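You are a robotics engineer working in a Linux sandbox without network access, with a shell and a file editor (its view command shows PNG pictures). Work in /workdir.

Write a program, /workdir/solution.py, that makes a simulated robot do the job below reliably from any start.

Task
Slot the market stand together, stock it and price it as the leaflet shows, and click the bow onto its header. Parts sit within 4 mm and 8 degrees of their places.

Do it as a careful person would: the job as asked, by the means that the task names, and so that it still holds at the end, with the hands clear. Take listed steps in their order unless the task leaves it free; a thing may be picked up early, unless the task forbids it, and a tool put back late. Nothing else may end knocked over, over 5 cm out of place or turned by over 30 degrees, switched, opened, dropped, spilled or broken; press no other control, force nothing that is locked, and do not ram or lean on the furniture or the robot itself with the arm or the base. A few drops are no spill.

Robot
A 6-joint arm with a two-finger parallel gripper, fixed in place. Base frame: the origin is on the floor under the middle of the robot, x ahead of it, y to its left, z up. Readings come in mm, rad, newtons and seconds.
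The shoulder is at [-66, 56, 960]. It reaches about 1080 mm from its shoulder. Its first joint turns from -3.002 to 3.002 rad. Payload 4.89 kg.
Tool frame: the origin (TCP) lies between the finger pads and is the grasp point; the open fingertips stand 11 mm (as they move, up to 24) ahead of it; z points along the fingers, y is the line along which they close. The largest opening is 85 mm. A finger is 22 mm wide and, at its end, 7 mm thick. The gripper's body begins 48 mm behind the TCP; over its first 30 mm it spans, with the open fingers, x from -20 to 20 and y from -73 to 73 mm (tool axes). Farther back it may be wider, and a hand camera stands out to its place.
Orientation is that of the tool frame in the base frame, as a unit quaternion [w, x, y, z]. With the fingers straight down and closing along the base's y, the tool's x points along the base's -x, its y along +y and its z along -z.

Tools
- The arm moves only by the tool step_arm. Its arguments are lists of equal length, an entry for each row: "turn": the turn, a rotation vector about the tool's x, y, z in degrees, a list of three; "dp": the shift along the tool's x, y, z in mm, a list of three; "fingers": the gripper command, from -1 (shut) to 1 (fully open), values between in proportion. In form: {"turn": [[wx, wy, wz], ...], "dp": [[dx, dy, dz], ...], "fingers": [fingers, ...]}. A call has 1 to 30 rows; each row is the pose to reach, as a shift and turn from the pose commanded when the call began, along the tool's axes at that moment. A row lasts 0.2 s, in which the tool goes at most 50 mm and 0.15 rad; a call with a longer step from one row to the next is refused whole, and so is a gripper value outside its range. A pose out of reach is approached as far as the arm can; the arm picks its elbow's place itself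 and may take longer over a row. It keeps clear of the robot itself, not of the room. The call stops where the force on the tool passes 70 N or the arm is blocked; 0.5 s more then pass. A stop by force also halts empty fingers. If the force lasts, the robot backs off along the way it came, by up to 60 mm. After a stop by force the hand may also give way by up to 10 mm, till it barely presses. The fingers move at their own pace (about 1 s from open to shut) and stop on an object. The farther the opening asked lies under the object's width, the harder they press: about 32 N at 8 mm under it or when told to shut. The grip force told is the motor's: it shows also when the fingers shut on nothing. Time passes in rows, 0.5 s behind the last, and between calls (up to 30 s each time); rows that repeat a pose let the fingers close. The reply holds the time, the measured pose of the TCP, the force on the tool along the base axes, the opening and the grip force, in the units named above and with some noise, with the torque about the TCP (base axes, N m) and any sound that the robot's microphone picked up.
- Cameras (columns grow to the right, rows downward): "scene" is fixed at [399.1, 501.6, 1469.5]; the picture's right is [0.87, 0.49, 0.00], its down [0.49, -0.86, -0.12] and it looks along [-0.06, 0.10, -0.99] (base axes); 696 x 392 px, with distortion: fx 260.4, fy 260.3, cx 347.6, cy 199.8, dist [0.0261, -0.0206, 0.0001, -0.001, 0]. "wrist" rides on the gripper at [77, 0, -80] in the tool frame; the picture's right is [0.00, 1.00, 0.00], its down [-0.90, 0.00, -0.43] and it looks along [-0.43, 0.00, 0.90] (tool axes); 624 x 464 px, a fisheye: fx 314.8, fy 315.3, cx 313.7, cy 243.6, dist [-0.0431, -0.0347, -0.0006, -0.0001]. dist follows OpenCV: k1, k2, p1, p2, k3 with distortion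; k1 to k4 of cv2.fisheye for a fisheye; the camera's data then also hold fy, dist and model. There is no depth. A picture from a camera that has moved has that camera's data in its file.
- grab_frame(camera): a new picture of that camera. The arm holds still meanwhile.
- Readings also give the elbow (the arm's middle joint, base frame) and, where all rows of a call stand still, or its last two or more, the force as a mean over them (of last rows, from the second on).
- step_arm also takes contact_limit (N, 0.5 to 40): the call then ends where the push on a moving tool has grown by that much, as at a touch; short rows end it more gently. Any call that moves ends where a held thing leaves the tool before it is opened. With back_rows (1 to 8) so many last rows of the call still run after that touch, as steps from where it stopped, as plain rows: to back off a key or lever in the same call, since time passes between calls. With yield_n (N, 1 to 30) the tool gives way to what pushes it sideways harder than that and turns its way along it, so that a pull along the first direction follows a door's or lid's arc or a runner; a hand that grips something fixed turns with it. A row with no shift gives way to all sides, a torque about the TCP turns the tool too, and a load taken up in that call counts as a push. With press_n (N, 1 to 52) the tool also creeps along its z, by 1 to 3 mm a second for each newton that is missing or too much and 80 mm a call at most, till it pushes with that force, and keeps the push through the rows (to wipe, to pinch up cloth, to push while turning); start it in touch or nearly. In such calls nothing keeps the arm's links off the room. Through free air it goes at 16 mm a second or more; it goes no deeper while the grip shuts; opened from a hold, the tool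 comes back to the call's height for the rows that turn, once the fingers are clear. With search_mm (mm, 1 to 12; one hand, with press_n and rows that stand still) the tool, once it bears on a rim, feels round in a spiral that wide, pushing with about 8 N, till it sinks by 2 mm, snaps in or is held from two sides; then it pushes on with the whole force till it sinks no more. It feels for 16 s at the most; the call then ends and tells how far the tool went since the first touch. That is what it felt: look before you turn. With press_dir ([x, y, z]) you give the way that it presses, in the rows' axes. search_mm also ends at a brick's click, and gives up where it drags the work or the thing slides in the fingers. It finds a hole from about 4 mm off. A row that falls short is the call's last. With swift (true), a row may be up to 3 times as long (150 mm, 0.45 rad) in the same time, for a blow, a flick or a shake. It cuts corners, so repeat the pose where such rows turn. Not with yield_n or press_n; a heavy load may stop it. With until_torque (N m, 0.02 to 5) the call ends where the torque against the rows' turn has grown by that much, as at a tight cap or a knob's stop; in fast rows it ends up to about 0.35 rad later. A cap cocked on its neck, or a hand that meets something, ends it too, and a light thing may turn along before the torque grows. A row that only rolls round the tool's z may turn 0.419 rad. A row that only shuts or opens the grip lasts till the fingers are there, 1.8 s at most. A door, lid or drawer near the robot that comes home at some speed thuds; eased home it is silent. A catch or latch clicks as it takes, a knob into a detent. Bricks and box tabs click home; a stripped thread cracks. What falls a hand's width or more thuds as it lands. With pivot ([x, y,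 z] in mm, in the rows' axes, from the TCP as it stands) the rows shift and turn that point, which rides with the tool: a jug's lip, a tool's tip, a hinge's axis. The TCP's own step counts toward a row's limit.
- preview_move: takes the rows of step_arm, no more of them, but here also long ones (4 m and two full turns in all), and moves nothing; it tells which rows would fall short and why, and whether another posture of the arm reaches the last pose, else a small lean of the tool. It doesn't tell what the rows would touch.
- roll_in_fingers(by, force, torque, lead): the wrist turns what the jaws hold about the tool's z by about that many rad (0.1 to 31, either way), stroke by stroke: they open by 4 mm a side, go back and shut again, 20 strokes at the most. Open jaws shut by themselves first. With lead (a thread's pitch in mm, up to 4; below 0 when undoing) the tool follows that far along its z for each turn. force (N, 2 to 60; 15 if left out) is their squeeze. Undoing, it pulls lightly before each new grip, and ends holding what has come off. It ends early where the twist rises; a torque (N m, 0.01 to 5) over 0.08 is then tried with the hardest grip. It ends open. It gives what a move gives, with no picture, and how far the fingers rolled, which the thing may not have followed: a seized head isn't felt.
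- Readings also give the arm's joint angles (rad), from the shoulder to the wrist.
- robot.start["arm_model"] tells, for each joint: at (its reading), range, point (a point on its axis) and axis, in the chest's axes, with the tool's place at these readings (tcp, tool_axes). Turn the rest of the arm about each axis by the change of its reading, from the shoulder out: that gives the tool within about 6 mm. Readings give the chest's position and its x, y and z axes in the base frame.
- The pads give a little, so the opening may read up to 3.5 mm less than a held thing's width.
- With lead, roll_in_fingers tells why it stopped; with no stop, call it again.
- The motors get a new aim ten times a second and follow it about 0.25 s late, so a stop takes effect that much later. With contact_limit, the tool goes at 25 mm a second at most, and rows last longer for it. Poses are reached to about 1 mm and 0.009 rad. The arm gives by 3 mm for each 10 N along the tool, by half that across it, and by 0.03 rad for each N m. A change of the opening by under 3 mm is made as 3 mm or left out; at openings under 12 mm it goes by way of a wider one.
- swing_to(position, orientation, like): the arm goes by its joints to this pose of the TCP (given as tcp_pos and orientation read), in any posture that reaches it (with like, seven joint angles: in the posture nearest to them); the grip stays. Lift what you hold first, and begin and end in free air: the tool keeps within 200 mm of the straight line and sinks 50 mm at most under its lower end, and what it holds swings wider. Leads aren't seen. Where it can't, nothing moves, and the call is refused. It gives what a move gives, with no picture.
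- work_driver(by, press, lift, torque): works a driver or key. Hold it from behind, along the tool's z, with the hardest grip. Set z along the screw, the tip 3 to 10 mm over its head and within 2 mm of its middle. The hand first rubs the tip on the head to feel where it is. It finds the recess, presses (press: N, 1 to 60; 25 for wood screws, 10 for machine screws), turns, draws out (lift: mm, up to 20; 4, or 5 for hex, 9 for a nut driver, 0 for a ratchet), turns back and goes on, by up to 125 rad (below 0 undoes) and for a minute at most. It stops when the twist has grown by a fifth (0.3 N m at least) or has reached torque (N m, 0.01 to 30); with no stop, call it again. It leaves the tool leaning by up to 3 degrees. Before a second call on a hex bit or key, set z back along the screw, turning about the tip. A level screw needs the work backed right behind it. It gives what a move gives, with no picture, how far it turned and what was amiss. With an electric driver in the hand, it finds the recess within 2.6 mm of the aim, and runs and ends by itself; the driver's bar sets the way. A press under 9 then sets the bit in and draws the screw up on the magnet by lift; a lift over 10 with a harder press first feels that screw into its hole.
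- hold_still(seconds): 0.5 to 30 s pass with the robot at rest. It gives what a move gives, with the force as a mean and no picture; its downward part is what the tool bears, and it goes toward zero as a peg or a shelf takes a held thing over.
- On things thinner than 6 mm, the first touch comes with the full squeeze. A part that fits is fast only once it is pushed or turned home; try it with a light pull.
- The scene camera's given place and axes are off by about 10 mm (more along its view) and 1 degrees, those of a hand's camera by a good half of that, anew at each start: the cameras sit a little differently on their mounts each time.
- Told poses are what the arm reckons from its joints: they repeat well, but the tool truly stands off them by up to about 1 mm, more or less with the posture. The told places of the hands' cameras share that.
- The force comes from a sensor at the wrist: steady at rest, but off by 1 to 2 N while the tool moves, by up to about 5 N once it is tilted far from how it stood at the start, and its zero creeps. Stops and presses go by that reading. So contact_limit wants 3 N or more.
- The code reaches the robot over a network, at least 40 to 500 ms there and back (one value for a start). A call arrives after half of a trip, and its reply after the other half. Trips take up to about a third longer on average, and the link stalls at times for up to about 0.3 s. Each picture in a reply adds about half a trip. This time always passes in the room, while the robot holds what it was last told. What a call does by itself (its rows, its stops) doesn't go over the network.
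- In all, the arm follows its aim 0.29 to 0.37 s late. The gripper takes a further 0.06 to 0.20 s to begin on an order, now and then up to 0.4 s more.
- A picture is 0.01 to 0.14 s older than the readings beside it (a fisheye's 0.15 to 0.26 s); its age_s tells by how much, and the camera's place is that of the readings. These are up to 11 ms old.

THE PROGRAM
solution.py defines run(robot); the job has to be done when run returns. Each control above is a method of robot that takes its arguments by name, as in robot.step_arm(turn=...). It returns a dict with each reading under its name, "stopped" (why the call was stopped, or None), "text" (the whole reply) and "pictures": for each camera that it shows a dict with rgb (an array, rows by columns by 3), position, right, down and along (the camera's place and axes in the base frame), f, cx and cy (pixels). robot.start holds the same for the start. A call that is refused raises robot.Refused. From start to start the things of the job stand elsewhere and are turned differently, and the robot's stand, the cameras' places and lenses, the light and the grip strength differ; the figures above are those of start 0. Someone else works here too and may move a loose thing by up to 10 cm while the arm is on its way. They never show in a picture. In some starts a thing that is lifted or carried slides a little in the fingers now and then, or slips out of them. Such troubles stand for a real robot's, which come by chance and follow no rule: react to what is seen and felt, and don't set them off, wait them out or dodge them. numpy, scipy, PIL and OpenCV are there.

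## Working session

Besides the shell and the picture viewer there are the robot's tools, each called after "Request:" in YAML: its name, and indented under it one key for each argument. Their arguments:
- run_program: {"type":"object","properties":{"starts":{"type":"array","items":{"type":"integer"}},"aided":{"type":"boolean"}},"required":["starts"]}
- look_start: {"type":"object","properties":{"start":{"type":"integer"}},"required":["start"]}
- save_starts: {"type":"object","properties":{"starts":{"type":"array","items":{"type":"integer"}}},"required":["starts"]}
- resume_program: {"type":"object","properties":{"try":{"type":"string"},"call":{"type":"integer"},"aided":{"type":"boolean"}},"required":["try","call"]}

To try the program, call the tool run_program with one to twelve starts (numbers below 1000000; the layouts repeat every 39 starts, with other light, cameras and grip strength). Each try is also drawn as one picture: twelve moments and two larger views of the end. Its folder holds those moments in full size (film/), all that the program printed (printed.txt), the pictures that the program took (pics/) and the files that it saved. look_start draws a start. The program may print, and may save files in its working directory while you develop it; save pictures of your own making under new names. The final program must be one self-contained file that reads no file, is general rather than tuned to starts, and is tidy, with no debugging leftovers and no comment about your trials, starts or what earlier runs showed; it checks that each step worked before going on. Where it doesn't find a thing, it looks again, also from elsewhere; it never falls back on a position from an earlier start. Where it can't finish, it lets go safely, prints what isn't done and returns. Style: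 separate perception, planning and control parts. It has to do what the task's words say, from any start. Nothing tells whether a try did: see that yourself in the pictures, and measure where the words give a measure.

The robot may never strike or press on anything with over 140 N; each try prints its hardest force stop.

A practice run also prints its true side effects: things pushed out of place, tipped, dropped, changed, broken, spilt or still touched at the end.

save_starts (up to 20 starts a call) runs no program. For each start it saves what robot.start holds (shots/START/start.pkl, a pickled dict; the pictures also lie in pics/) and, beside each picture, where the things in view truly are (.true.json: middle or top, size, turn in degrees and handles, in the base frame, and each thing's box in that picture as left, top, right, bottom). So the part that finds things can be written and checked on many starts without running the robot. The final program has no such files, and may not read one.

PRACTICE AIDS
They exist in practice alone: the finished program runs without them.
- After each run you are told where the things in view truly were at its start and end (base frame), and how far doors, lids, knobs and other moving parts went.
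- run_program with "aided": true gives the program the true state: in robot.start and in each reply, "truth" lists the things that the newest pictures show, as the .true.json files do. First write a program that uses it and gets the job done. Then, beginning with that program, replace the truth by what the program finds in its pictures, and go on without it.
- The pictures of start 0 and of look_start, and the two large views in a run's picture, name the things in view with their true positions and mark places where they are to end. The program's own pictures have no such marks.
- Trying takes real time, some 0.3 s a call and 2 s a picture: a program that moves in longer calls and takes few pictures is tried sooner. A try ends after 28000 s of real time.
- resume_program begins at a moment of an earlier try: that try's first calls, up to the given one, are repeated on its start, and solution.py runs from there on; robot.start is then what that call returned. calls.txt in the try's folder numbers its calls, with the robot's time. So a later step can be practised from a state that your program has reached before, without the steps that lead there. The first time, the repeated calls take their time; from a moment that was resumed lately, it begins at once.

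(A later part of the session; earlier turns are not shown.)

Request:
resume_program:
  try: "040_start4365"
  call: 525
  aided: true

```text
start 4365: the program ran to its end; ended at 1108 s after 172 calls; force stops 0; side effects: none; picture: runs/041_start4365/film.png
truly, at the start (base frame, mm): plywood stand base middle [332.0, 601.0, 769.0], turned -45.0 degrees; stepped side middle [461.0, 468.0, 884.0], turned -49.0 degrees; stepped side middle [485.0, 441.0, 884.0], turned -49.0 degrees; pink header board middle [673.0, 484.0, 799.0], turned -49.0 degrees; teal name strip middle [652.0, 465.0, 781.0], turned -49.0 degrees; white stand shelf middle [52.0, 752.0, 783.0], turned -45.0 degrees; pink bath fizzer middle [526.0, 326.0, 790.0], turned -49.0 degrees; blue bath fizzer middle [567.0, 279.0, 790.0], turned -49.0 degrees; yellow bath fizzer middle [471.0, 358.0, 790.0], turned 54.0 degrees; yellow price card middle [478.0, 297.0, 792.0], turned -49.0 degrees; white stand shelf middle [112.0, 812.0, 783.0], turned -45.0 degrees; green votive candle middle [617.0, 323.0, 793.0], turned -49.0 degrees; orange votive candle middle [535.0, 416.0, 793.0], turned -49.0 degrees; purple votive candle middle [576.0, 369.0, 793.0], turned -49.0 degrees; green price card middle [515.0, 254.0, 792.0], turned -49.0 degrees; white stand shelf middle [172.0, 872.0, 783.0], turned -45.0 degrees
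truly, at the end (base frame, mm): plywood stand base middle [331.0, 599.0, 769.0], turned -45.0 degrees; stepped side middle [409.0, 519.0, 883.0], turned -45.0 degrees; stepped side middle [251.0, 678.0, 883.0], turned -45.0 degrees; pink header board middle [673.0, 483.0, 799.0], turned -49.0 degrees; teal name strip middle [257.0, 525.0, 794.0], turned -45.0 degrees; white stand shelf middle [286.0, 554.0, 815.0], turned -45.0 degrees; pink bath fizzer middle [230.0, 609.0, 835.0], turned 16.0 degrees; blue bath fizzer middle [267.0, 573.0, 835.0], turned 15.0 degrees; yellow bath fizzer middle [304.0, 536.0, 835.0], turned 87.0 degrees; yellow price card middle [336.0, 493.0, 836.0], turned -45.0 degrees; white stand shelf middle [329.0, 597.0, 850.0], turned -45.0 degrees; green votive candle middle [273.0, 652.0, 872.0], turned -45.0 degrees; orange votive candle middle [310.0, 616.0, 872.0], turned -45.0 degrees; purple votive candle middle [347.0, 577.0, 872.0], turned -45.0 degrees; white stand shelf middle [373.0, 640.0, 885.0], turned -45.0 degrees; blue mini lotion middle [318.0, 695.0, 918.0], turned -46.0 degrees
calls 697 pics 36 cpu 4 time 1107.3
```

```bash
cd /workdir && cat src/p1.py src/p2.py
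```

```text
"""Builds, stocks and prices the market stand as its leaflet shows, and clicks the bow on.

Lengths are in mm and angles in degrees. A pose is a 4 x 4 matrix in the robot's base frame.
A part's own frame has its origin in the middle of its underside; once the part is in the
stand, x points to the stand's right, y to its back and z up.
"""
import collections
import contextlib
import functools
import itertools
import math

import cv2
import numpy as np
from scipy import ndimage
from scipy.spatial.transform import Rotation

# ======================================================================================
# Geometry
# ======================================================================================

X, Y, Z = np.eye(3)
inv = np.linalg.inv


def unit(v):
    v = np.asarray(v, float)
    return v / np.maximum(np.linalg.norm(v, axis=-1, keepdims=True), 1e-9)


def pose_of(axes, origin):
    pose = np.tile(np.eye(4), np.shape(axes)[:-2] + (1, 1))
    pose[..., :3, :3], pose[..., :3, 3] = axes, origin
    return pose


def shift(*offset):
    return pose_of(np.eye(3), np.ravel(offset))


def turn(axis, degrees):
    return pose_of(Rotation.from_rotvec(np.multiply(axis, math.radians(degrees))).as_matrix(), 0)


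def twist(step):
    """The small motion with this shift (mm) and rotation vector (degrees)."""
    return pose_of(Rotation.from_rotvec(np.radians(step[..., 3:])).as_matrix(), step[..., :3])


def apply(pose, points):
    return np.asarray(points, float) @ pose[:3, :3].T + pose[:3, 3]


def apply_all(poses, points):
    return points @ np.swapaxes(poses[..., :3, :3], -1, -2) + poses[..., None, :3, 3]


def rotation_between(a, b):
    """The rotation vector (degrees) that turns pose a into pose b, along a's axes."""
    return np.degrees(Rotation.from_matrix(a[:3, :3].T @ b[:3, :3]).as_rotvec())


def distance(a, b):
    return float(np.linalg.norm(a[:3, 3] - b[:3, 3]))


def angle(a, b):
    return float(np.linalg.norm(rotation_between(a, b)))


def blend(a, b, share):
    axes = (a @ turn(rotation_between(a, b), share))[:3, :3]
    return pose_of(axes, a[:3, 3] + share * (b[:3, 3] - a[:3, 3]))


def yaw_of(pose):
    return math.degrees(math.atan2(pose[1, 0], pose[0, 0]))


def lean_of(pose):
    return math.degrees(math.acos(np.clip(pose[2, 2], -1, 1)))


def at_height(pose, z):
    return shift(Z * (z - pose[2, 3])) @ pose


# ======================================================================================
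# The kit: shapes of its parts, and their places as the leaflet shows them
# ======================================================================================

TABLE = 760.0


def box(x0, x1, y0, y1, z0, z1):
    """A solid is two opposite corners and the number of axes in which it is round."""
    return [x0, y0, z0, x1, y1, z1, 0]


def drum(radius, z0, z1):
    return [-radius, -radius, z0, radius, radius, z1, 2]


def ball(x, y, z, radius):
    return [x - radius, y - radius, z - radius, x + radius, y + radius, z + radius, 3]


def loop(corners, dark=0):
    """Edge samples (point, tangent, direction to the darker side) round a polygon."""
    corners = np.asarray(corners, float)
    return np.vstack([line(a, b, dark * np.cross(Z, unit(b - a)))
                      for a, b in zip(corners, np.roll(corners, -1, 0))])


def line(a, b, dark=(0, 0, 0)):
    a, b = np.asarray(a, float), np.asarray(b, float)
    length = np.linalg.norm(b - a)
    count = max(3, int(1.4 * math.sqrt(length)))
    points = a + np.outer(np.linspace(0, 1, count + 2)[1:-1], b - a)
    return np.hstack([points, np.tile(np.r_[unit(b - a), dark], (count, 1))])


def rectangle(x, y, z, width, depth, dark=0):
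    return loop([(x + i * width / 2, y + j * depth / 2, z)
                 for i, j in ((-1, -1), (1, -1), (1, 1), (-1, 1))], dark)


def circle(x, y, z, radius, dark=0, count=32):
    around = np.arange(count) * 2 * math.pi / count
    out = np.column_stack([np.cos(around), np.sin(around), 0 * around])
    return np.hstack([out * radius + (x, y, z), np.cross(Z, out), -dark * out])


def plate(outline, thickness, normal):
    """The edges of an upright plate whose outline is given as (along, up) pairs."""
    along, half = (Y if normal[0] else X), normal * thickness / 2
    corners = np.array([a * along + z * Z for a, z in outline])
    return np.vstack([loop(corners - half), loop(corners + half)]
                     + [line(c - half, c + half) for c in corners])


def slab(width, depth, height):
    return plate([(-width / 2, 0), (width / 2, 0), (width / 2, height), (-width / 2, height)], depth, Y)


def surface_points(solid, spacing):
    low, high, round_in = np.asarray(solid[:3], float), np.asarray(solid[3:6], float), int(solid[6])
    ticks = [np.linspace(a, b, int((b - a) / spacing) + 2) for a, b in zip(low, high)]
    grid = np.stack(np.meshgrid(*ticks), -1).reshape(-1, 3)
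    points = grid[((grid == low) | (grid == high)).any(1)] - (low + high) / 2
    if round_in:
        points[:, :round_in] = unit(points[:, :round_in]) * np.abs(points[:, :round_in]).max(1, keepdims=True)
    return points + (low + high) / 2


def scattered(points, count):
    """So many of the points, each as far as can be from those before it."""
    chosen, gaps = [], np.full(len(points), np.inf)
    for _ in range(count):
        chosen.append(points[gaps.argmax()])
        gaps = np.minimum(gaps, np.linalg.norm(points - chosen[-1], axis=1))
    return np.array(chosen)


def inside(points, solids, margin=0):
    """Which points lie within the bounds of one of the solids."""
    return ((points[:, None] > solids[:, :3] - margin) & (points[:, None] < solids[:, 3:6] + margin)).all(2).any(1)


def blocked(eye, points, solids):
    """Which of the sight lines from eye to points pass through one of the solids."""
    way = (points - eye)[:, None]
    way = np.where(np.abs(way) < 1e-6, 1e-6, way)
    low, high = (solids[:, :3] + 0.3 - eye) / way, (solids[:, 3:6] - 0.3 - eye) / way
    first, last = np.minimum(low, high).max(2), np.maximum(low, high).min(2)
    if solids[:, 6].any():
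        rounded = np.arange(3) < solids[:, 6:]
        start, way = (eye - (solids[:, :3] + solids[:, 3:6]) / 2) * rounded, way * rounded
        pace = (way ** 2).sum(2) + 1e-12
        nearest = -(way * start).sum(2) / pace
        spread = nearest ** 2 - ((start ** 2).sum(1) - ((solids[:, 3] - solids[:, 0]) / 2 - 0.4) ** 2) / pace
        spread = np.sign(spread) * np.sqrt(np.abs(spread))
        first, last = np.maximum(first, nearest - spread), np.minimum(last, nearest + spread)
    return ((first < last) & (first < 1) & (last > 0)).any(1)


class Shape:
    """Solids, their sharp edges, and the round walls and balls that show as contours.

    Its spots are a sample of points just under the surface; they are coloured up to the height of a cap.
    """

    def __init__(self, solids, edges, walls=(), cap=math.inf):
        self.solids, self.edges, self.walls = np.array(solids, float), np.vstack(edges), walls
        self.low, self.high = self.solids[:, :3].min(0), self.solids[:, 3:6].max(0)
        self.middle, self.small = (self.low + self.high) / 2, (self.high - self.low).max() < 100
        self.hulls = [surface_points(solid, 6) for solid in self.solids]
        self.skin = np.vstack(self.hulls)
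        spots = scattered(self.skin, 100)
        self.spots = spots + 1.5 * np.sign(self.middle - spots) * (self.high - self.low > 8)
        self.cap, self.coloured = cap, self.spots[:, 2] < cap

    def outline(self, eye):
        """The edge samples, with the contours as they are seen from this point.

        An edge beyond a face that is seen nearly edge-on is left out, as it is easily taken for the near one.
        """
        edges, out = self.edges, math.hypot(eye[0], eye[1])
        for axis in np.flatnonzero(self.high - self.low < 8):
            grazed = 0.2 * np.linalg.norm(eye - self.middle) * np.eye(3)[axis]
            edges = edges[~blocked(eye + grazed, edges[:, :3], self.solids) & ~blocked(eye - grazed, edges[:, :3], self.solids)]
        edges = [edges]
        for (radius, z0, z1), sign in itertools.product(self.walls, (-1, 1)):
            if out > radius + 3:
                bearing = math.atan2(eye[1], eye[0]) + sign * math.acos(radius / out)
                foot = radius * np.array([math.cos(bearing), math.sin(bearing), 0])
                edges.append(line(foot + z0 * Z, foot + z1 * Z))
        for solid in self.solids[self.solids[:, 6] == 3]:
            centre, radius = (solid[:3] + solid[3:6]) / 2, (solid[3] - solid[0]) / 2
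            near, sight = radius / max(np.linalg.norm(eye - centre), radius + 1), unit(eye - centre)
            across = unit(np.cross(sight, Z) + 1e-6 * X)
            ring = circle(0, 0, radius * near, radius * math.sqrt(1 - near ** 2), count=int(radius ** 2 / 10) + 3)
            ring = (ring.reshape(-1, 3) @ np.array([across, np.cross(sight, across), sight])).reshape(-1, 9)
            ring[:, :3] += centre
            edges.append(ring[~blocked(eye, 3 * ring[:, :3] - 2 * eye, self.solids)])
        return np.vstack(edges)


SIDE_X = 112.0                      # the sides stand this far left and right of the middle
SHELF_Y = (-64.4, -2.7, 59.0)       # front, middle and back shelf
STEP_Z = (41.0, 76.0, 111.0)        # the steps that they rest on, above a side's underside
RISER_Y = (-101.4, -34.0, 28.2, 93.4)
STRIP_Y, HEADER_Y = -105.0, 103.0
SIDE_Z = 7.0                        # a side's underside above the base's
WELL_X, WELL_Z = (-78.75, -26.25, 26.25), 4.0
CARD_X, CARD_Y = 78.2, -8.0


def side_shape():
    outline = [(-80, 0), (-80, 11), (-114.3, 11), (-114.3, 33), (-108.6, 33), (-108.6, 22), (-101.4, 22)]
    solids = [box(-3, 3, -80, 80, 0, 11), box(-3, 3, -114.3, 112.6, 11, 22), box(-3, 3, -114.3, -108.6, 22, 33),
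              box(-3, 3, 93.4, 112.6, 22, 206.5), box(-3, 3, 93.4, 99.4, 206.5, 231),
              box(-3, 3, 106.6, 112.6, 206.5, 231)]
    for y, z, front, back in zip(SHELF_Y, STEP_Z, RISER_Y, RISER_Y[1:]):
        outline += [(front, z), (y - 12, z), (y - 12, z + 12), (y + 12, z + 12), (y + 12, z), (back, z)]
        solids += [box(-3, 3, front, back, 22, z), box(-3, 3, y - 12, y + 12, z, z + 12)]
    outline += [(93.4, 231), (99.4, 231), (99.4, 206.5), (106.6, 206.5), (106.6, 231), (112.6, 231),
                (112.6, 11), (80, 11), (80, 0)]
    return Shape(solids, [plate(outline, 6, X)])


def board_shape(height, notch):
    """The name strip or the header: a board with a notch underneath for each side."""
    outline = [(-128, height), (-128, 0)]
    for x in (-SIDE_X, SIDE_X):
        outline += [(x - 3.6, 0), (x - 3.6, notch), (x + 3.6, notch), (x + 3.6, 0)]
    return Shape([box(-128, 128, -3, 3, 0, height)], [plate(outline + [(128, 0), (128, height)], 6, Y)])


def clip_shape(width=17.6):
    """The bow's clip; it narrows with the bow when that is squeezed."""
    return Shape([box(-width / 2, width / 2, -6.1, 6.1, 0, 27.5)],
                 [slab(width, 12.2, 27.5), rectangle(0, 0, 11.5, width, 12.2)])


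BASE = Shape([box(-135, 135, -116, 116, 0, 18)],
             [slab(270, 232, 18)] + [rectangle(x, 0, 18, 9, 164, dark=1) for x in (-SIDE_X, SIDE_X)])
SIDE = side_shape()
STRIP = board_shape(26, 8)
HEADER = board_shape(62, 12)
SHELF = Shape([box(-128, 128, -28, 28, 0, 14)],
              [slab(256, 56, 14), rectangle(CARD_X, CARD_Y, 14, 47, 5, dark=1)]
              + [rectangle(x, 0, 14, 9, 27, dark=1) for x in (-SIDE_X, SIDE_X)]
              + [circle(x, 0, 14, 21.75, dark=1) for x in WELL_X])
CARD = Shape([box(-22, 22, -1, 1, 0, 48)], [slab(44, 2, 48)])
FIZZER = Shape([drum(20, 0, 24), ball(0, 0, 24, 20)], [circle(0, 0, 0, 20)], walls=[(20, 0, 24)])
CANDLE = Shape([drum(20, 0, 50)], [circle(0, 0, 0, 20), circle(0, 0, 49.5, 19.8)], walls=[(20, 0, 49)])
LOTION = Shape([drum(20, 0, 46), drum(15, 46, 50), drum(12, 50, 72)],
               [circle(0, 0, 0, 20), circle(0, 0, 46, 20), circle(0, 0, 71.5, 11.8), circle(0, 0, 52.5, 12.2)],
               walls=[(20, 0, 46), (12, 53, 71)], cap=52)
BOW = Shape(list(clip_shape().solids) + [ball(*lobe) for lobe in (
    (-30, 6, 20, 6), (-29, -5, 15, 5), (-29, 3, 39, 9), (-28, -1, 29, 11), (-26, -6, 49, 9), (-23, 0, 29, 10),
    (-23, -3, 52, 11), (-18, -2, 50, 10), (-17, -11, 58, 5), (-15, 1, 32, 8), (-10, 4, 57, 9), (-1, 3, 50, 9),
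    (0, 4, 60, 10), (1, 1, 43, 9), (3, -2, 31, 7), (12, 1, 48, 11), (14, 1, 55, 11), (18, 9, 55, 6), (21, 0, 33, 10),
    (25, -5, 51, 9), (26, 6, 25, 5), (26, -2, 44, 12), (29, 4, 36, 7), (31, -1, 27, 9), (32, 6, 20, 5))],
            [clip_shape().edges])

RACK_X, RACK_Y = (-127.9, -91.8), -31.6
HOLDER_X, HOLDER_Y = (-45.0, 12.0, 69.0), -134.2
STRIP_STORE, HEADER_STORE, STUB = (0, 109, 8), (0, 138, 8), (123.7, -112.0, 8)
TRAY = Shape([box(-144.7, 144.7, -149, 149, 0, 8), box(120.7, 126.7, -127, -97, 8, 26)]
             + [box(x - 9, x + 9, RACK_Y - 90, RACK_Y + 90, 8, 20) for x in RACK_X]
             + [box(x - 26.5, x + 26.5, HOLDER_Y - 6, HOLDER_Y + 6, 8, 21.5) for x in HOLDER_X]
             + [box(x - 10, x + 10, y - 8, y + 8, 8, 20) for x in (-70, 70) for y in (109, 138)],
             [slab(289.4, 298, 8), slab(6, 30, 18) + np.r_[STUB, np.zeros(6)]]
             + [rectangle(x, RACK_Y, 20, *size) for x in RACK_X for size in ((18, 180), (8.5, 164, 1))]
             + [rectangle(x, HOLDER_Y, 21.5, *size) for x in HOLDER_X for size in ((53, 12), (47, 5, 1))])


def leaflet_shape():
    """The leaflet leans back by 14 degrees; its printed frames help to find it."""
    sheet = np.vstack([rectangle(0, 156.5, 0, 420, 297), rectangle(134.5, 67.5, 0, 119, 105, dark=1),
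                       line((-200, 143, 0), (200, 143, 0)), line((-200, 274, 0), (200, 274, 0))]
                      + [line((x, 18, 0), (x, 274, 0)) for x in (-67, 67)]
                      + [circle(x, y, 0, 10, dark=1, count=8) for x in (100, 123, 146) for y in (39, 66, 93)])
    leaning = (sheet.reshape(-1, 3) @ turn(X, 76)[:3, :3].T).reshape(-1, 9)
    return Shape([box(-210, 210, z / 4 + 0.5, z / 4 + 8, z - 12, z) for z in range(12, 301, 12)], [leaning])


LEAFLET = leaflet_shape()


# How far a thing at rest strays from where it is expected: three shifts and three turns.
PLAY = {BASE: (3, 3, 0, 0, 0, 1), TRAY: (3, 3, 0, 0, 0, 1), SIDE: (2, 3, 0, 0, 1.5, 1), STRIP: (3, 2, 0, 1.5, 0, 1),
        HEADER: (3, 2, 0, 2, 0, 1), SHELF: (3, 3, 0, 0, 0, 1.5), CARD: (2, 2, 0, 3, 0, 2), BOW: (2, 1.5, 0.5, 1, 1, 1),
        FIZZER: (3, 3, 0, 0, 0, 0), CANDLE: (3, 3, 0, 0, 0, 0), LOTION: (3, 3, 0, 0, 0, 0)}
LYING_PLAY, FALLEN_PLAY = (3, 3, 1, 2, 2, 4), (4, 4, 4, 6, 6, 6)

# Where the tray holds things that can't stand by themselves.
RACKS = {SIDE: [shift(x, RACK_Y, 8) for x in RACK_X], STRIP: [shift(STRIP_STORE)], HEADER: [shift(HEADER_STORE)],
         CARD: [shift(x, HOLDER_Y, 8) for x in HOLDER_X],
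         BOW: [shift(STUB) @ shift(0, 0, 8.3) @ turn(Z, yaw) for yaw in (90, -90)]}

# The leaflet's shelves from front to back: the kind of goods, their colours from left to right, the card's colour.
STOCK = (("fizzer", FIZZER, ("pink", "blue", "yellow"), "yellow"),
         ("candle", CANDLE, ("green", "orange", "purple"), "green"),
         ("lotion", LOTION, ("blue", "pink", "green"), "blue"))


class Place:
    """Where a part belongs: on one other place's part, or across two of them."""

    def __init__(self, name, shape, colour, supports, offset):
        self.name, self.shape, self.colour, self.supports, self.offset = name, shape, colour, supports, offset
        self.part = None

    @property
    def pose(self):
        poses = [(place.pose if place.part is None else place.part.pose) for place in self.supports]
        if len(poses) == 1:
            return poses[0] @ shift(self.offset)
        left, right = (apply(pose, self.offset) for pose in poses)
        return shift((left + right) / 2) @ turn(Z, math.degrees(math.atan2(*(right - left)[1::-1])))


def leaflet_places(base):
    """All places, in the order of the leaflet's steps."""
    foot = Place("base", BASE, None, [], None)
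    foot.part = base
    sides = [Place(f"{name} side", SIDE, None, [foot], (x, 0, SIDE_Z))
             for name, x in (("left", -SIDE_X), ("right", SIDE_X))]
    strip = Place("name strip", STRIP, "teal", sides, (0, STRIP_Y, 14))
    shelves = [Place(f"{name} shelf", SHELF, None, sides, (0, y, z))
               for name, y, z in zip(("front", "middle", "back"), SHELF_Y, STEP_Z)]
    goods = [Place(f"{colour} {kind}", shape, colour, [shelf], (x, 0, WELL_Z + 1.2 * (shape is FIZZER)))
             for shelf, (kind, shape, colours, _) in zip(shelves, STOCK) for colour, x in zip(colours, WELL_X)]
    cards = [Place(f"{colour} card", CARD, colour, [shelf], (CARD_X, CARD_Y, WELL_Z))
             for shelf, (*_, colour) in zip(shelves, STOCK)]
    header = Place("header", HEADER, "pink", sides, (0, HEADER_Y, 194.5))
    return [*sides, strip, *shelves, *goods, *cards, header, Place("bow", BOW, "pink", [header], (0, 0, 51))]
```

```bash
cd /workdir && grep -h CARD runs/041_*/log.txt | cut -c1-330; cat src/p4.py
```

```text
CARD as is y-4.0|0.77 b0.6 l10.5 y-4.0|0.77 b0.4 l10.3 y-4.0|0.77 b0.5 l10.3 y-4.0|0.78 b0.5 l10.3 y-4.0|0.78 b0.5 l10.3 y-4.0|0.79 b0.5 l10.3 y-4.0|0.78 b0.6 l10.3 y-4.0|0.77 b0.5 l10.2
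CARD y 0 lean 0 y-0.5|0.75 b-0.4 l0.9 y-0.5|0.73 b-0.5 l0.8 y-0.5|0.77 b-0.4 l0.9 y-0.5|0.74 b-0.4 l1.0
CARD y 0 lean 6 y-4.0|0.79 b0.2 l10.1 y-4.0|0.78 b0.2 l10.2 y-4.0|0.76 b0.2 l10.2 y-4.0|0.78 b0.2 l10.2
CARD y 0 lean -6 y2.3|0.73 b-1.6 l-9.8 y2.3|0.72 b-1.3 l-9.5 y2.3|0.74 b-1.6 l-9.9 y2.3|0.72 b-1.2 l-9.4
CARD y 1 lean 0 y-4.0|0.81 b0.2 l10.0 y-4.0|0.82 b0.3 l10.2 y-4.0|0.80 b0.4 l10.3 y-4.0|0.81 b0.3 l10.2
CARD y -1 lean 0 y-0.5|0.68 b-0.7 l0.5 y-0.5|0.73 b-0.6 l0.6 y-0.5|0.72 b-0.8 l0.4 y-0.5|0.69 b-0.7 l0.5
CARD y 1 lean 5 y-2.6|0.84 b-0.7 l5.3 y-2.6|0.84 b-0.7 l5.2 y-2.6|0.85 b-0.7 l5.2 y-2.6|0.87 b-0.7 l5.3
CARD y 0 lean 0 y0.2|0.81 b0.0 l0.4 y0.2|0.78 b0.0 l0.3 y0.2|0.80 b0.1 l0.5 y0.2|0.80 b-0.1 l0.3
# ======================================================================================
# Planning
# ======================================================================================

SHOULDER = np.array([60.0, 0.0, 960.0])     # where the arm's first two axes meet
UPPER_ARM, FOREARM, WRIST_OFFSET, WRIST_LINK, HAND, LINK_RADIUS = 425.0, 392.0, 134.0, 100.0, 242.1, 52
CAMERA_IN_TOOL = pose_of(np.column_stack([Y, unit([-0.903, 0, -0.43]), unit([-0.43, 0, 0.903])]), (77, 0, -80))
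HAND_BODY = np.array([box(-20, 20, -38, 38, -80, -48), drum(38, -160, -78), box(-57, 0, -20, 20, -120, -80),
                      box(0, 100, -22, 22, -112, -76)])
FINGERS_DOWN = pose_of(np.column_stack([-Y, -X, -Z]), 0)


def dot(a, b):
    return (a * b).sum(-1, keepdims=True)


def posture(poses):
    """For tool poses: the reach to spare (below zero if there is none), and points along the arm's links."""
    along, wrist = poses[..., :3, 2], poses[..., :3, 3] - HAND * poses[..., :3, 2] - SHOULDER
    bearing = np.arctan2(wrist[..., 1:2], wrist[..., :1]) - np.arcsin(
        np.minimum(WRIST_OFFSET / np.linalg.norm(wrist[..., :2], axis=-1, keepdims=True), 1))
    out = np.cos(bearing) * X + np.sin(bearing) * Y
    left = np.cross(Z, out)
    link = unit(np.cross(along, left))
    knuckle = wrist - WRIST_LINK * link
    end = knuckle - WRIST_OFFSET * left
    span = np.linalg.norm(end, axis=-1, keepdims=True)
    rise = np.arccos(np.clip((UPPER_ARM ** 2 + span ** 2 - FOREARM ** 2) / (2 * UPPER_ARM * span), -1, 1))
    elbow = UPPER_ARM * (unit(end) * np.cos(rise) + np.cross(unit(end), left) * np.sin(rise))
    roll = np.arctan2(dot(np.cross(-link, poses[..., :3, 0]), along), dot(-link, poses[..., :3, 0]))
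    spare = np.minimum(UPPER_ARM + FOREARM - span, 2 * (165 - np.degrees(np.abs(roll))))
    spare = np.min([spare, span - 300, dot(elbow, out) + 130, 400 * (0.9 - np.abs(dot(along, left)))], 0)
    joints = [wrist + 80 * along, wrist - 20 * along, wrist, knuckle - 30 * link, end - 20 * left, elbow]
    points = [a + share * (b - a) for a, b in zip(joints, joints[1:]) for share in (0, 0.17, 0.33, 0.5, 0.67, 0.83)]
    return spare[..., 0], np.stack(points, -2) + SHOULDER


@functools.lru_cache(None)
def hand_points(opening, width, spacing=14):
    """Points on the hand at this opening, with the fingertips as far out as they come on this width."""
    fingers = finger_boxes(opening)
    fingers[:2, 5] = tip_depth(width)
    return np.vstack([surface_points(solid, 6) for solid in fingers[:4]] + [surface_points(solid, spacing) for solid in fingers[4:]]
                     + [surface_points(solid, 14) for solid in HAND_BODY])


class Terrain:
    """How high things stand over the table, on a grid of millimetres round the stand's base.

    Nothing is known of the table beyond the kit, so the ground is taken to rise there.
    """

    def __init__(self, base, tray, things):
        self.into = shift(900, 500, 0) @ inv(at_height(base.pose, 0))
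        heights = np.full((1100, 1800), TABLE, np.float32)
        _, self.front, _ = apply(self.into @ base.pose, base.shape.low)
        right, back, _ = apply(self.into @ tray.pose, tray.shape.skin).max(0).astype(int)
        heights[:, right + 105:] = heights[back + 60:] = TABLE + 140
        heights[:, right + 175:] = heights[back + 160:] = TABLE + 330
        hulls = [apply(self.into @ t.pose, hull) for t in things if t.pose is not None for hull in t.shape.hulls]
        kit = np.full_like(heights, TABLE)
        for hull in sorted(hulls, key=lambda points: points[:, 2].max()):
            cv2.fillConvexPoly(kit, cv2.convexHull((16 * hull[:, :2]).astype(np.int32)), hull[:, 2].max(), shift=4)
        self.grown = {0: np.maximum(heights, kit)}

    def height(self, points, margin=0):
        if margin not in self.grown:
            self.grown[margin] = cv2.dilate(self.grown[0], np.ones((2 * margin + 1,) * 2))
        cells = (points @ self.into[:2, :3].T + self.into[:2, 3] + 0.5).astype(int)
        return self.grown[margin][cells[..., 1].clip(0, 1099), cells[..., 0].clip(0, 1799)]

    def ground(self, centre, reach):
        """Points round a centre on which things may rest."""
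        points = plane_grid(shift(centre), int(reach / 2), 4.0).reshape(-1, 3)
        points[:, 2] = self.height(points)
        return points[(points[:, 2] < TABLE + 135) & (self.inward(points) > -70)]

    def inward(self, points):
        """How far points are behind the front of the base, which is near the table's edge."""
        return points @ self.into[1, :3] + self.into[1, 3] - self.front

    def lift(self, poses, points, margin):
        """How far each pose must rise for its points to pass over everything, margin mm to all sides."""
        points = apply_all(poses, points)
        return (self.height(points, margin) + margin - points[..., 2]).max(-1)

    def arm_lift(self, poses):
        links = posture(poses)[1]
        return (self.height(links, LINK_RADIUS) + LINK_RADIUS - links[..., 2]).max(-1)

    def fall(self, points):
        """How far a thing would fall from these points; near the table's front edge it may reach the floor."""
        return points[..., 2] - self.height(points) + 300 * np.clip((40 - self.inward(points)) / 80, 0, 1)


def raised(poses, height):
    poses = np.array(poses)
    poses[..., 2, 3] += height
    return poses


def facing(spot):
    """An upright frame at this spot whose y points away from the robot."""
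    return shift(spot) @ turn(Z, math.degrees(math.atan2(spot[1], spot[0])) - 90)


def viewpoint(terrain, spot, span, heading, slant, swing=0):
    """A free tool pose from which the wrist camera sees the spot, clear of the fingers, or None.

    The camera keeps as near as it can to this distance and this slant from the robot's side.
    It is swung out to the right, and rolled by heading.
    """
    changes = sorted(itertools.product(range(-30, 50, 5), (1, 0.85, 1.2, 0.7, 1.5), (1, 0.6)),
                     key=lambda change: abs(change[0]) + 60 * abs(change[1] - 1) + 50 * (1 - change[2]))
    for more, scale, share in changes:
        pose = (facing(spot) @ turn(X, slant + more) @ turn(Y, share * swing) @ turn(Z, heading + 180)
                @ shift(0, 0, scale * span) @ turn(X, 170) @ inv(CAMERA_IN_TOOL))
        if posture(pose)[0] > 15 and (terrain is None or (
                terrain.arm_lift(pose) < -10 and terrain.lift(pose, hand_points(85, 0), 15) < 0)):
            return pose
    return None


def attitude(pose):
    """The tool's swing from pointing down, and its roll from having the camera towards the robot."""
    local = inv(facing(pose[:3, 3])) @ pose
    swing = unit(np.cross(-Z, local[:3, 2])) * (180 - lean_of(local))
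    return np.r_[swing[:2], yaw_of(inv(turn(swing, 1) @ FINGERS_DOWN) @ local)]


def attitude_poses(spots, attitudes):
    bearings = np.degrees(np.arctan2(spots[:, 1], spots[:, 0])) - 90
    none = np.zeros((len(spots), 3))
    return (twist(np.c_[spots, np.outer(bearings, Z)]) @ twist(np.c_[none, attitudes * (1, 1, 0)])
            @ FINGERS_DOWN @ twist(np.c_[none, attitudes * Z]))


def route(start, goal, terrain, opening, load=None, sag=0):
    """Tool poses from start to goal, or None.

    A load (points in the tool frame) is kept low over the table, but so high that it may sag by so much.
    """
    points = np.vstack([hand_points(int(opening), int(opening)), np.linspace(-Y, Y, 7) * opening / 2 + tip_depth(opening) * Z])
    margin, step = (12, 26) if load is None else (5, 12)
    ends, turns = np.array([start[:3, 3], goal[:3, 3]]), np.array([attitude(start), attitude(goal)])
    outward, floor = unit(ends.mean(0) * (1, 1, 0)), ends[:, 2].min()
    timings = [(0, 1), (0, 0), (1, 1)] if np.abs(turns[1] - turns[0]).max() > 25 else []
    best, least = None, math.inf
    for share, out in itertools.product((0.5, 0, 1), (0, -50, 50, -110, -220)):
        for before, after in [(share, share)] + timings:
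            via = ends[0] + share * (ends[1] - ends[0]) + out * outward
            marks = np.c_[[ends[0], via, via, ends[1]], turns[0] + np.outer((0, before, after, 1), turns[1] - turns[0])]
            steps = [np.linspace(a, b, 2 + int(np.linalg.norm((b - a) * (1, 1, 0, 3.3, 3.3, 3.3)) / step))[1:]
                     for a, b in zip(marks, marks[1:]) if np.abs(a - b).max() > 1e-6]
            path = np.vstack([marks[:1]] + steps + [marks[-1:]])
            if step * len(path) > least:
                continue
            poses = raised(attitude_poses(path[:, :3], path[:, 3:]), floor - path[:, 2])
            lift = np.maximum(terrain.lift(poses, points, margin) + 3, 0)
            if load is not None:
                lift = np.maximum(lift, terrain.lift(poses, load, margin) + 3 + sag)
            lift += np.maximum(1.3 * terrain.arm_lift(raised(poses, lift)), 0)
            lift[[0, -1]] = np.maximum(lift[[0, -1]], ends[:, 2] - floor)
            apart = np.abs(np.subtract.outer(*[np.arange(len(lift))] * 2))
            lift = (lift - (apart - 1).clip(0) * 18).max(1)
            lift = np.minimum(np.maximum.accumulate(lift), np.maximum.accumulate(lift[::-1])[::-1])
            poses = np.concatenate([[start], raised(poses, lift), [goal]])
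            cost = step + np.abs(np.diff(poses[:, 2, 3]))
            if load is not None:
                middles = apply_all(poses[1:], load.mean(0, keepdims=True))[:, 0]
                cost *= 1 + terrain.fall(middles).clip(0) / 70
            if cost.sum() < least and posture(poses[1:-1])[0].min() > min(3, posture(poses[[0, -1]])[0].min() - 2):
                best, least = poses[1:], cost.sum()
    return best


Pinch = collections.namedtuple("Pinch", "axis width bites")     # bites: pad spots on the part, each with a cost
Handling = collections.namedtuple("Handling", "pinches leans entry home push give", defaults=[0])
Plan = collections.namedtuple("Plan", "cost grip lean opening width goal")


def round_pinches(heights):
    return [Pinch(apply(turn(Z, yaw), X), 40, [((0, 0, z), cost) for z, cost in heights]) for yaw in range(0, 180, 10)]


def plate_pinch(width, heights, places):
    return [Pinch(Y, width, [((x, 0, z), cost + off) for z, cost in heights for x, off in places])]


# For each shape: how the fingers can take it; how far it can lean to suit the hand (degrees);
# how deep it goes into its place; below which height it is past all ledges; how hard it is pushed home (N);
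# and how far the fingers may squeeze it, if it is soft.
HANDLING = {
    SIDE: Handling([Pinch(X, 6, [((0, -2.7, 73), 0), ((0, -2.7, 79), 1), ((0, -12, 68), 0.5)])],
                   0, 11, 4, 18),
    STRIP: Handling(plate_pinch(6, [(23, 0), (25, 0.5), (27, 1.5), (28, 2.5)], [(x, (x / 25) ** 2) for x in range(-27, 28, 9)]),
                    6, 19, 3.5, 15),
    HEADER: Handling(plate_pinch(6, [(45, 0), (52, 1)], [(x, (x / 45) ** 2) for x in range(-60, 61, 20)]),
                     6, 37, 7, 15),
    SHELF: Handling(plate_pinch(56, [(10, 0), (13, 1.5), (16, 4)], [(x, (x / 35) ** 2) for x in range(-60, 61, 20)]),
                    9, 12, 5, 15),
    CARD: Handling(plate_pinch(2, [(42, 0)], [(0, 0), (-8, 0.5), (8, 0.5)]), 0, 10, 4.5, 6),
    FIZZER: Handling(round_pinches([(22, 0), (26, 1)]), 0, 10, 5, 6),
    CANDLE: Handling(round_pinches([(33, 0), (25, 0.5), (39, 0.7)]), 0, 10, 5, 6),
    LOTION: Handling(round_pinches([(36, 0), (28, 0.5), (41, 0.7)]), 0, 10, 5, 6),
    TRAY: Handling([Pinch(Y, 12, [((HOLDER_X[1], HOLDER_Y, 20), 0)])], 0, 0, 0, 0),
    BOW: Handling([Pinch(X, 78, [((0, 0, 38), 0), ((0, 0, 29), 2), ((0, 0, 45), 2)])], 0, 12, 6, 20, give=14)}


@functools.lru_cache(None)
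def grips(shape):
    """All tool poses in a shape's frame that pinch it with the hand's body clear of it; their widths and costs."""
    found, depths = [], [(9, 0)] + [(4, 3)] * bool(shape.walls or shape is BOW)
    for axis, width, bites in HANDLING[shape].pinches:
        width -= HANDLING[shape].give
        down = -Z if abs(axis[2]) < 0.5 else Y
        for (bite, cost), sign, (depth, shallow) in itertools.product(bites, (1, -1), depths):
            for tilt in range(-180, 180, 15 if shape.walls else 5):
                grip = (shift(bite) @ turn(axis, tilt) @ shift(down * (depth - tip_depth(width)))
                        @ pose_of(np.column_stack([np.cross(sign * axis, down), sign * axis, down]), 0))
                if not inside(apply(inv(grip), shape.skin[::3]), HAND_BODY, 5).any():
                    found.append((grip, width, cost + shallow))
    return [np.array(column) for column in zip(*found)]


def crowding(terrain, poses, opening, width):
    """A cost for how close the hand comes to other things."""
    points = hand_points(int(round(opening)), width, 5)
    touch = max(terrain.lift(poses, points, 0), terrain.lift(poses, points[points[:, 2] > -10], 1))
    return ((touch > 0) * (12 + touch) + 1.5 * (terrain.lift(poses, points[points[:, 2] < 5], 3) > 0)
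            + 0.7 * (terrain.lift(poses, points[points[:, 2] < 5], 6) > 0))


def leaning(lean):
    """How a board stands once the fingers have leant it over in its rack."""
    return shift(0, 0, 12) @ turn(X, lean) @ shift(0, 0, -12)


def way_out(tool):
    """The direction, as steep as can be, in which open fingers leave a part without brushing it."""
    closing, slope = tool[:3, 1], tool[2, 1]
    return unit(Z - slope * closing - slope ** 4 * tool[:3, 2])


def release_opening(width):
    return min(max(width + 7, 14), 85)


def plan_move(part, pose, goals, terrain, tried=()):
    """The best way to take a part from a pose and put it at one of the goals (pose, cost), or None.

    Tool poses like those that have been tried in vain are avoided.
    """
    handling, (poses, widths, costs) = HANDLING[part.shape], grips(part.shape)
    leans = np.arange(-handling.leans, handling.leans + 1, 3) if lean_of(pose) < 20 else np.zeros(1)
    picks = np.array([pose @ leaning(lean) for lean in leans])[:, None] @ poses
    puts = np.array([goal for goal, _ in goals])[:, None] @ poses

    def awkward(tools):
        tilt = np.degrees(np.arccos(np.clip(-tools[..., 2, 2], -1, 1)))
        away = dot(tools[..., :3, 0], unit(tools[..., :3, 3] * (1, 1, 0)))[..., 0]
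        return ((tilt / 45) ** 2 + ((tilt - 62).clip(0) / 8) ** 2 + 1000 * (tilt > 100)
                + 6 * tools[..., 2, 1] ** 2 + 0.3 * (1 + away) ** 2)

    again = sum(3 * (np.abs((picks - tool)[..., :3, :] * (50, 50, 50, 1)).max((-1, -2)) < 7) for tool in tried)
    guess = ((awkward(picks) + costs + again + np.abs(leans)[:, None] / 4)[:, None]
             + awkward(puts) + np.array([cost for _, cost in goals])[:, None])
    best, order = None, np.argsort(guess, axis=None)[:6000]
    for some in np.array_split(order, 1 + len(order) // 150):
        lean, goal, grip = np.unravel_index(some, guess.shape)
        pick, put, cost = picks[lean, grip], puts[goal, grip], guess[lean, goal, grip]
        if cost[0] > (best.cost if best else 60):
            break
        spare = np.min([posture(tools)[0] for tools in (pick, raised(pick, 45), put, raised(put, handling.entry + 10))], 0)
        cost = cost + np.clip((20 - spare) / 8, 0, None)
        for k in np.flatnonzero((spare > 4) & (terrain.arm_lift(pick) < 0) & (terrain.arm_lift(put) < 0)):
            width = widths[grip[k]]
            if cost[k] > (best.cost if best else 60):
                continue
            cost[k] += crowding(terrain, put[k], release_opening(width + handling.give), width)
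            sway = abs(math.sin(math.radians(leans[lean[k]]))) * max(part.shape.high[2] - 12, 10)
            for slack, tight in ((7, 0), (4.5, 0.5), (3, 1.2), (1.5, 3)):
                opening = min(max(width + handling.give + 2 * (slack + sway), 12), 85)
                total = cost[k] + tight + crowding(terrain, pick[k], opening, width)
                if total < (best.cost if best else 60):
                    best = Plan(total, poses[grip[k]], leans[lean[k]], opening, width, goals[goal[k]][0])
    return best


def plan_pulls(board, place, terrain, stand_pulls):
    """How far to pull the stand and the tray towards the table's front, so that the arm can set a board."""
    trials = []
    for stand, tray in sorted(itertools.product(stand_pulls, (0, 25, 50, 80)), key=lambda pair: pair[0] + 2 * pair[1]):
        trouble = (stand + 2 * tray) / 10
        if not trials or trouble < min(trials)[0]:
            plan = plan_move(board, board.pose @ shift(0, -tray, 0), [(place.pose @ shift(0, -stand, 0), 0)], terrain)
            trials.append((trouble + (plan.cost if plan else 100), stand, tray))
    note('pulls', board.name, [(round(float(c), 1), s, t) for c, s, t in trials])  #DEV
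    return min(trials)[1:]


def plan_regrip(part, goals, scene, terrain, tried):
    """A move to a free spot on or beside the tray, from where a part gets to its goals, if it has any; or None."""
    spots = apply(scene.tray.pose, [(x, y, 8 * (x < 150)) for x in (*range(-60, 121, 10), 195) for y in range(-100, 91, 10)])
    room = sum(terrain.height(spots, margin) < spots[:, 2] + 2 for margin in (25, 32, 40, 50, 60))
    stops = []
    for spot in scattered(spots[room == room.max()], 3) if room.max() else ():
        for rest in rests(part.shape, 45):
            pose = shift(spot) @ turn(Z, yaw_of(scene.tray.pose)) @ rest
            onward = plan_move(part, pose, goals or [(pose, 0)], terrain)
            spins = range(0, 360, 30) if part.shape.walls else (0,)
            stops += [(pose @ turn(Z, spin), onward.cost + 3) for spin in spins if onward]
    return plan_move(part, part.pose, stops, terrain, tried) if stops else None


def goals_in(place):
    """The ways in which a part may sit in its place, each with a cost; labels should face the front."""
    yaws = range(0, 360, 30) if place.shape.walls else (0, 180) if place.shape is BOW else (0,)
    return [(place.pose @ turn(Z, yaw), 4 * (yaw > 0 and place.shape in (CANDLE, LOTION))) for yaw in yaws]
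```

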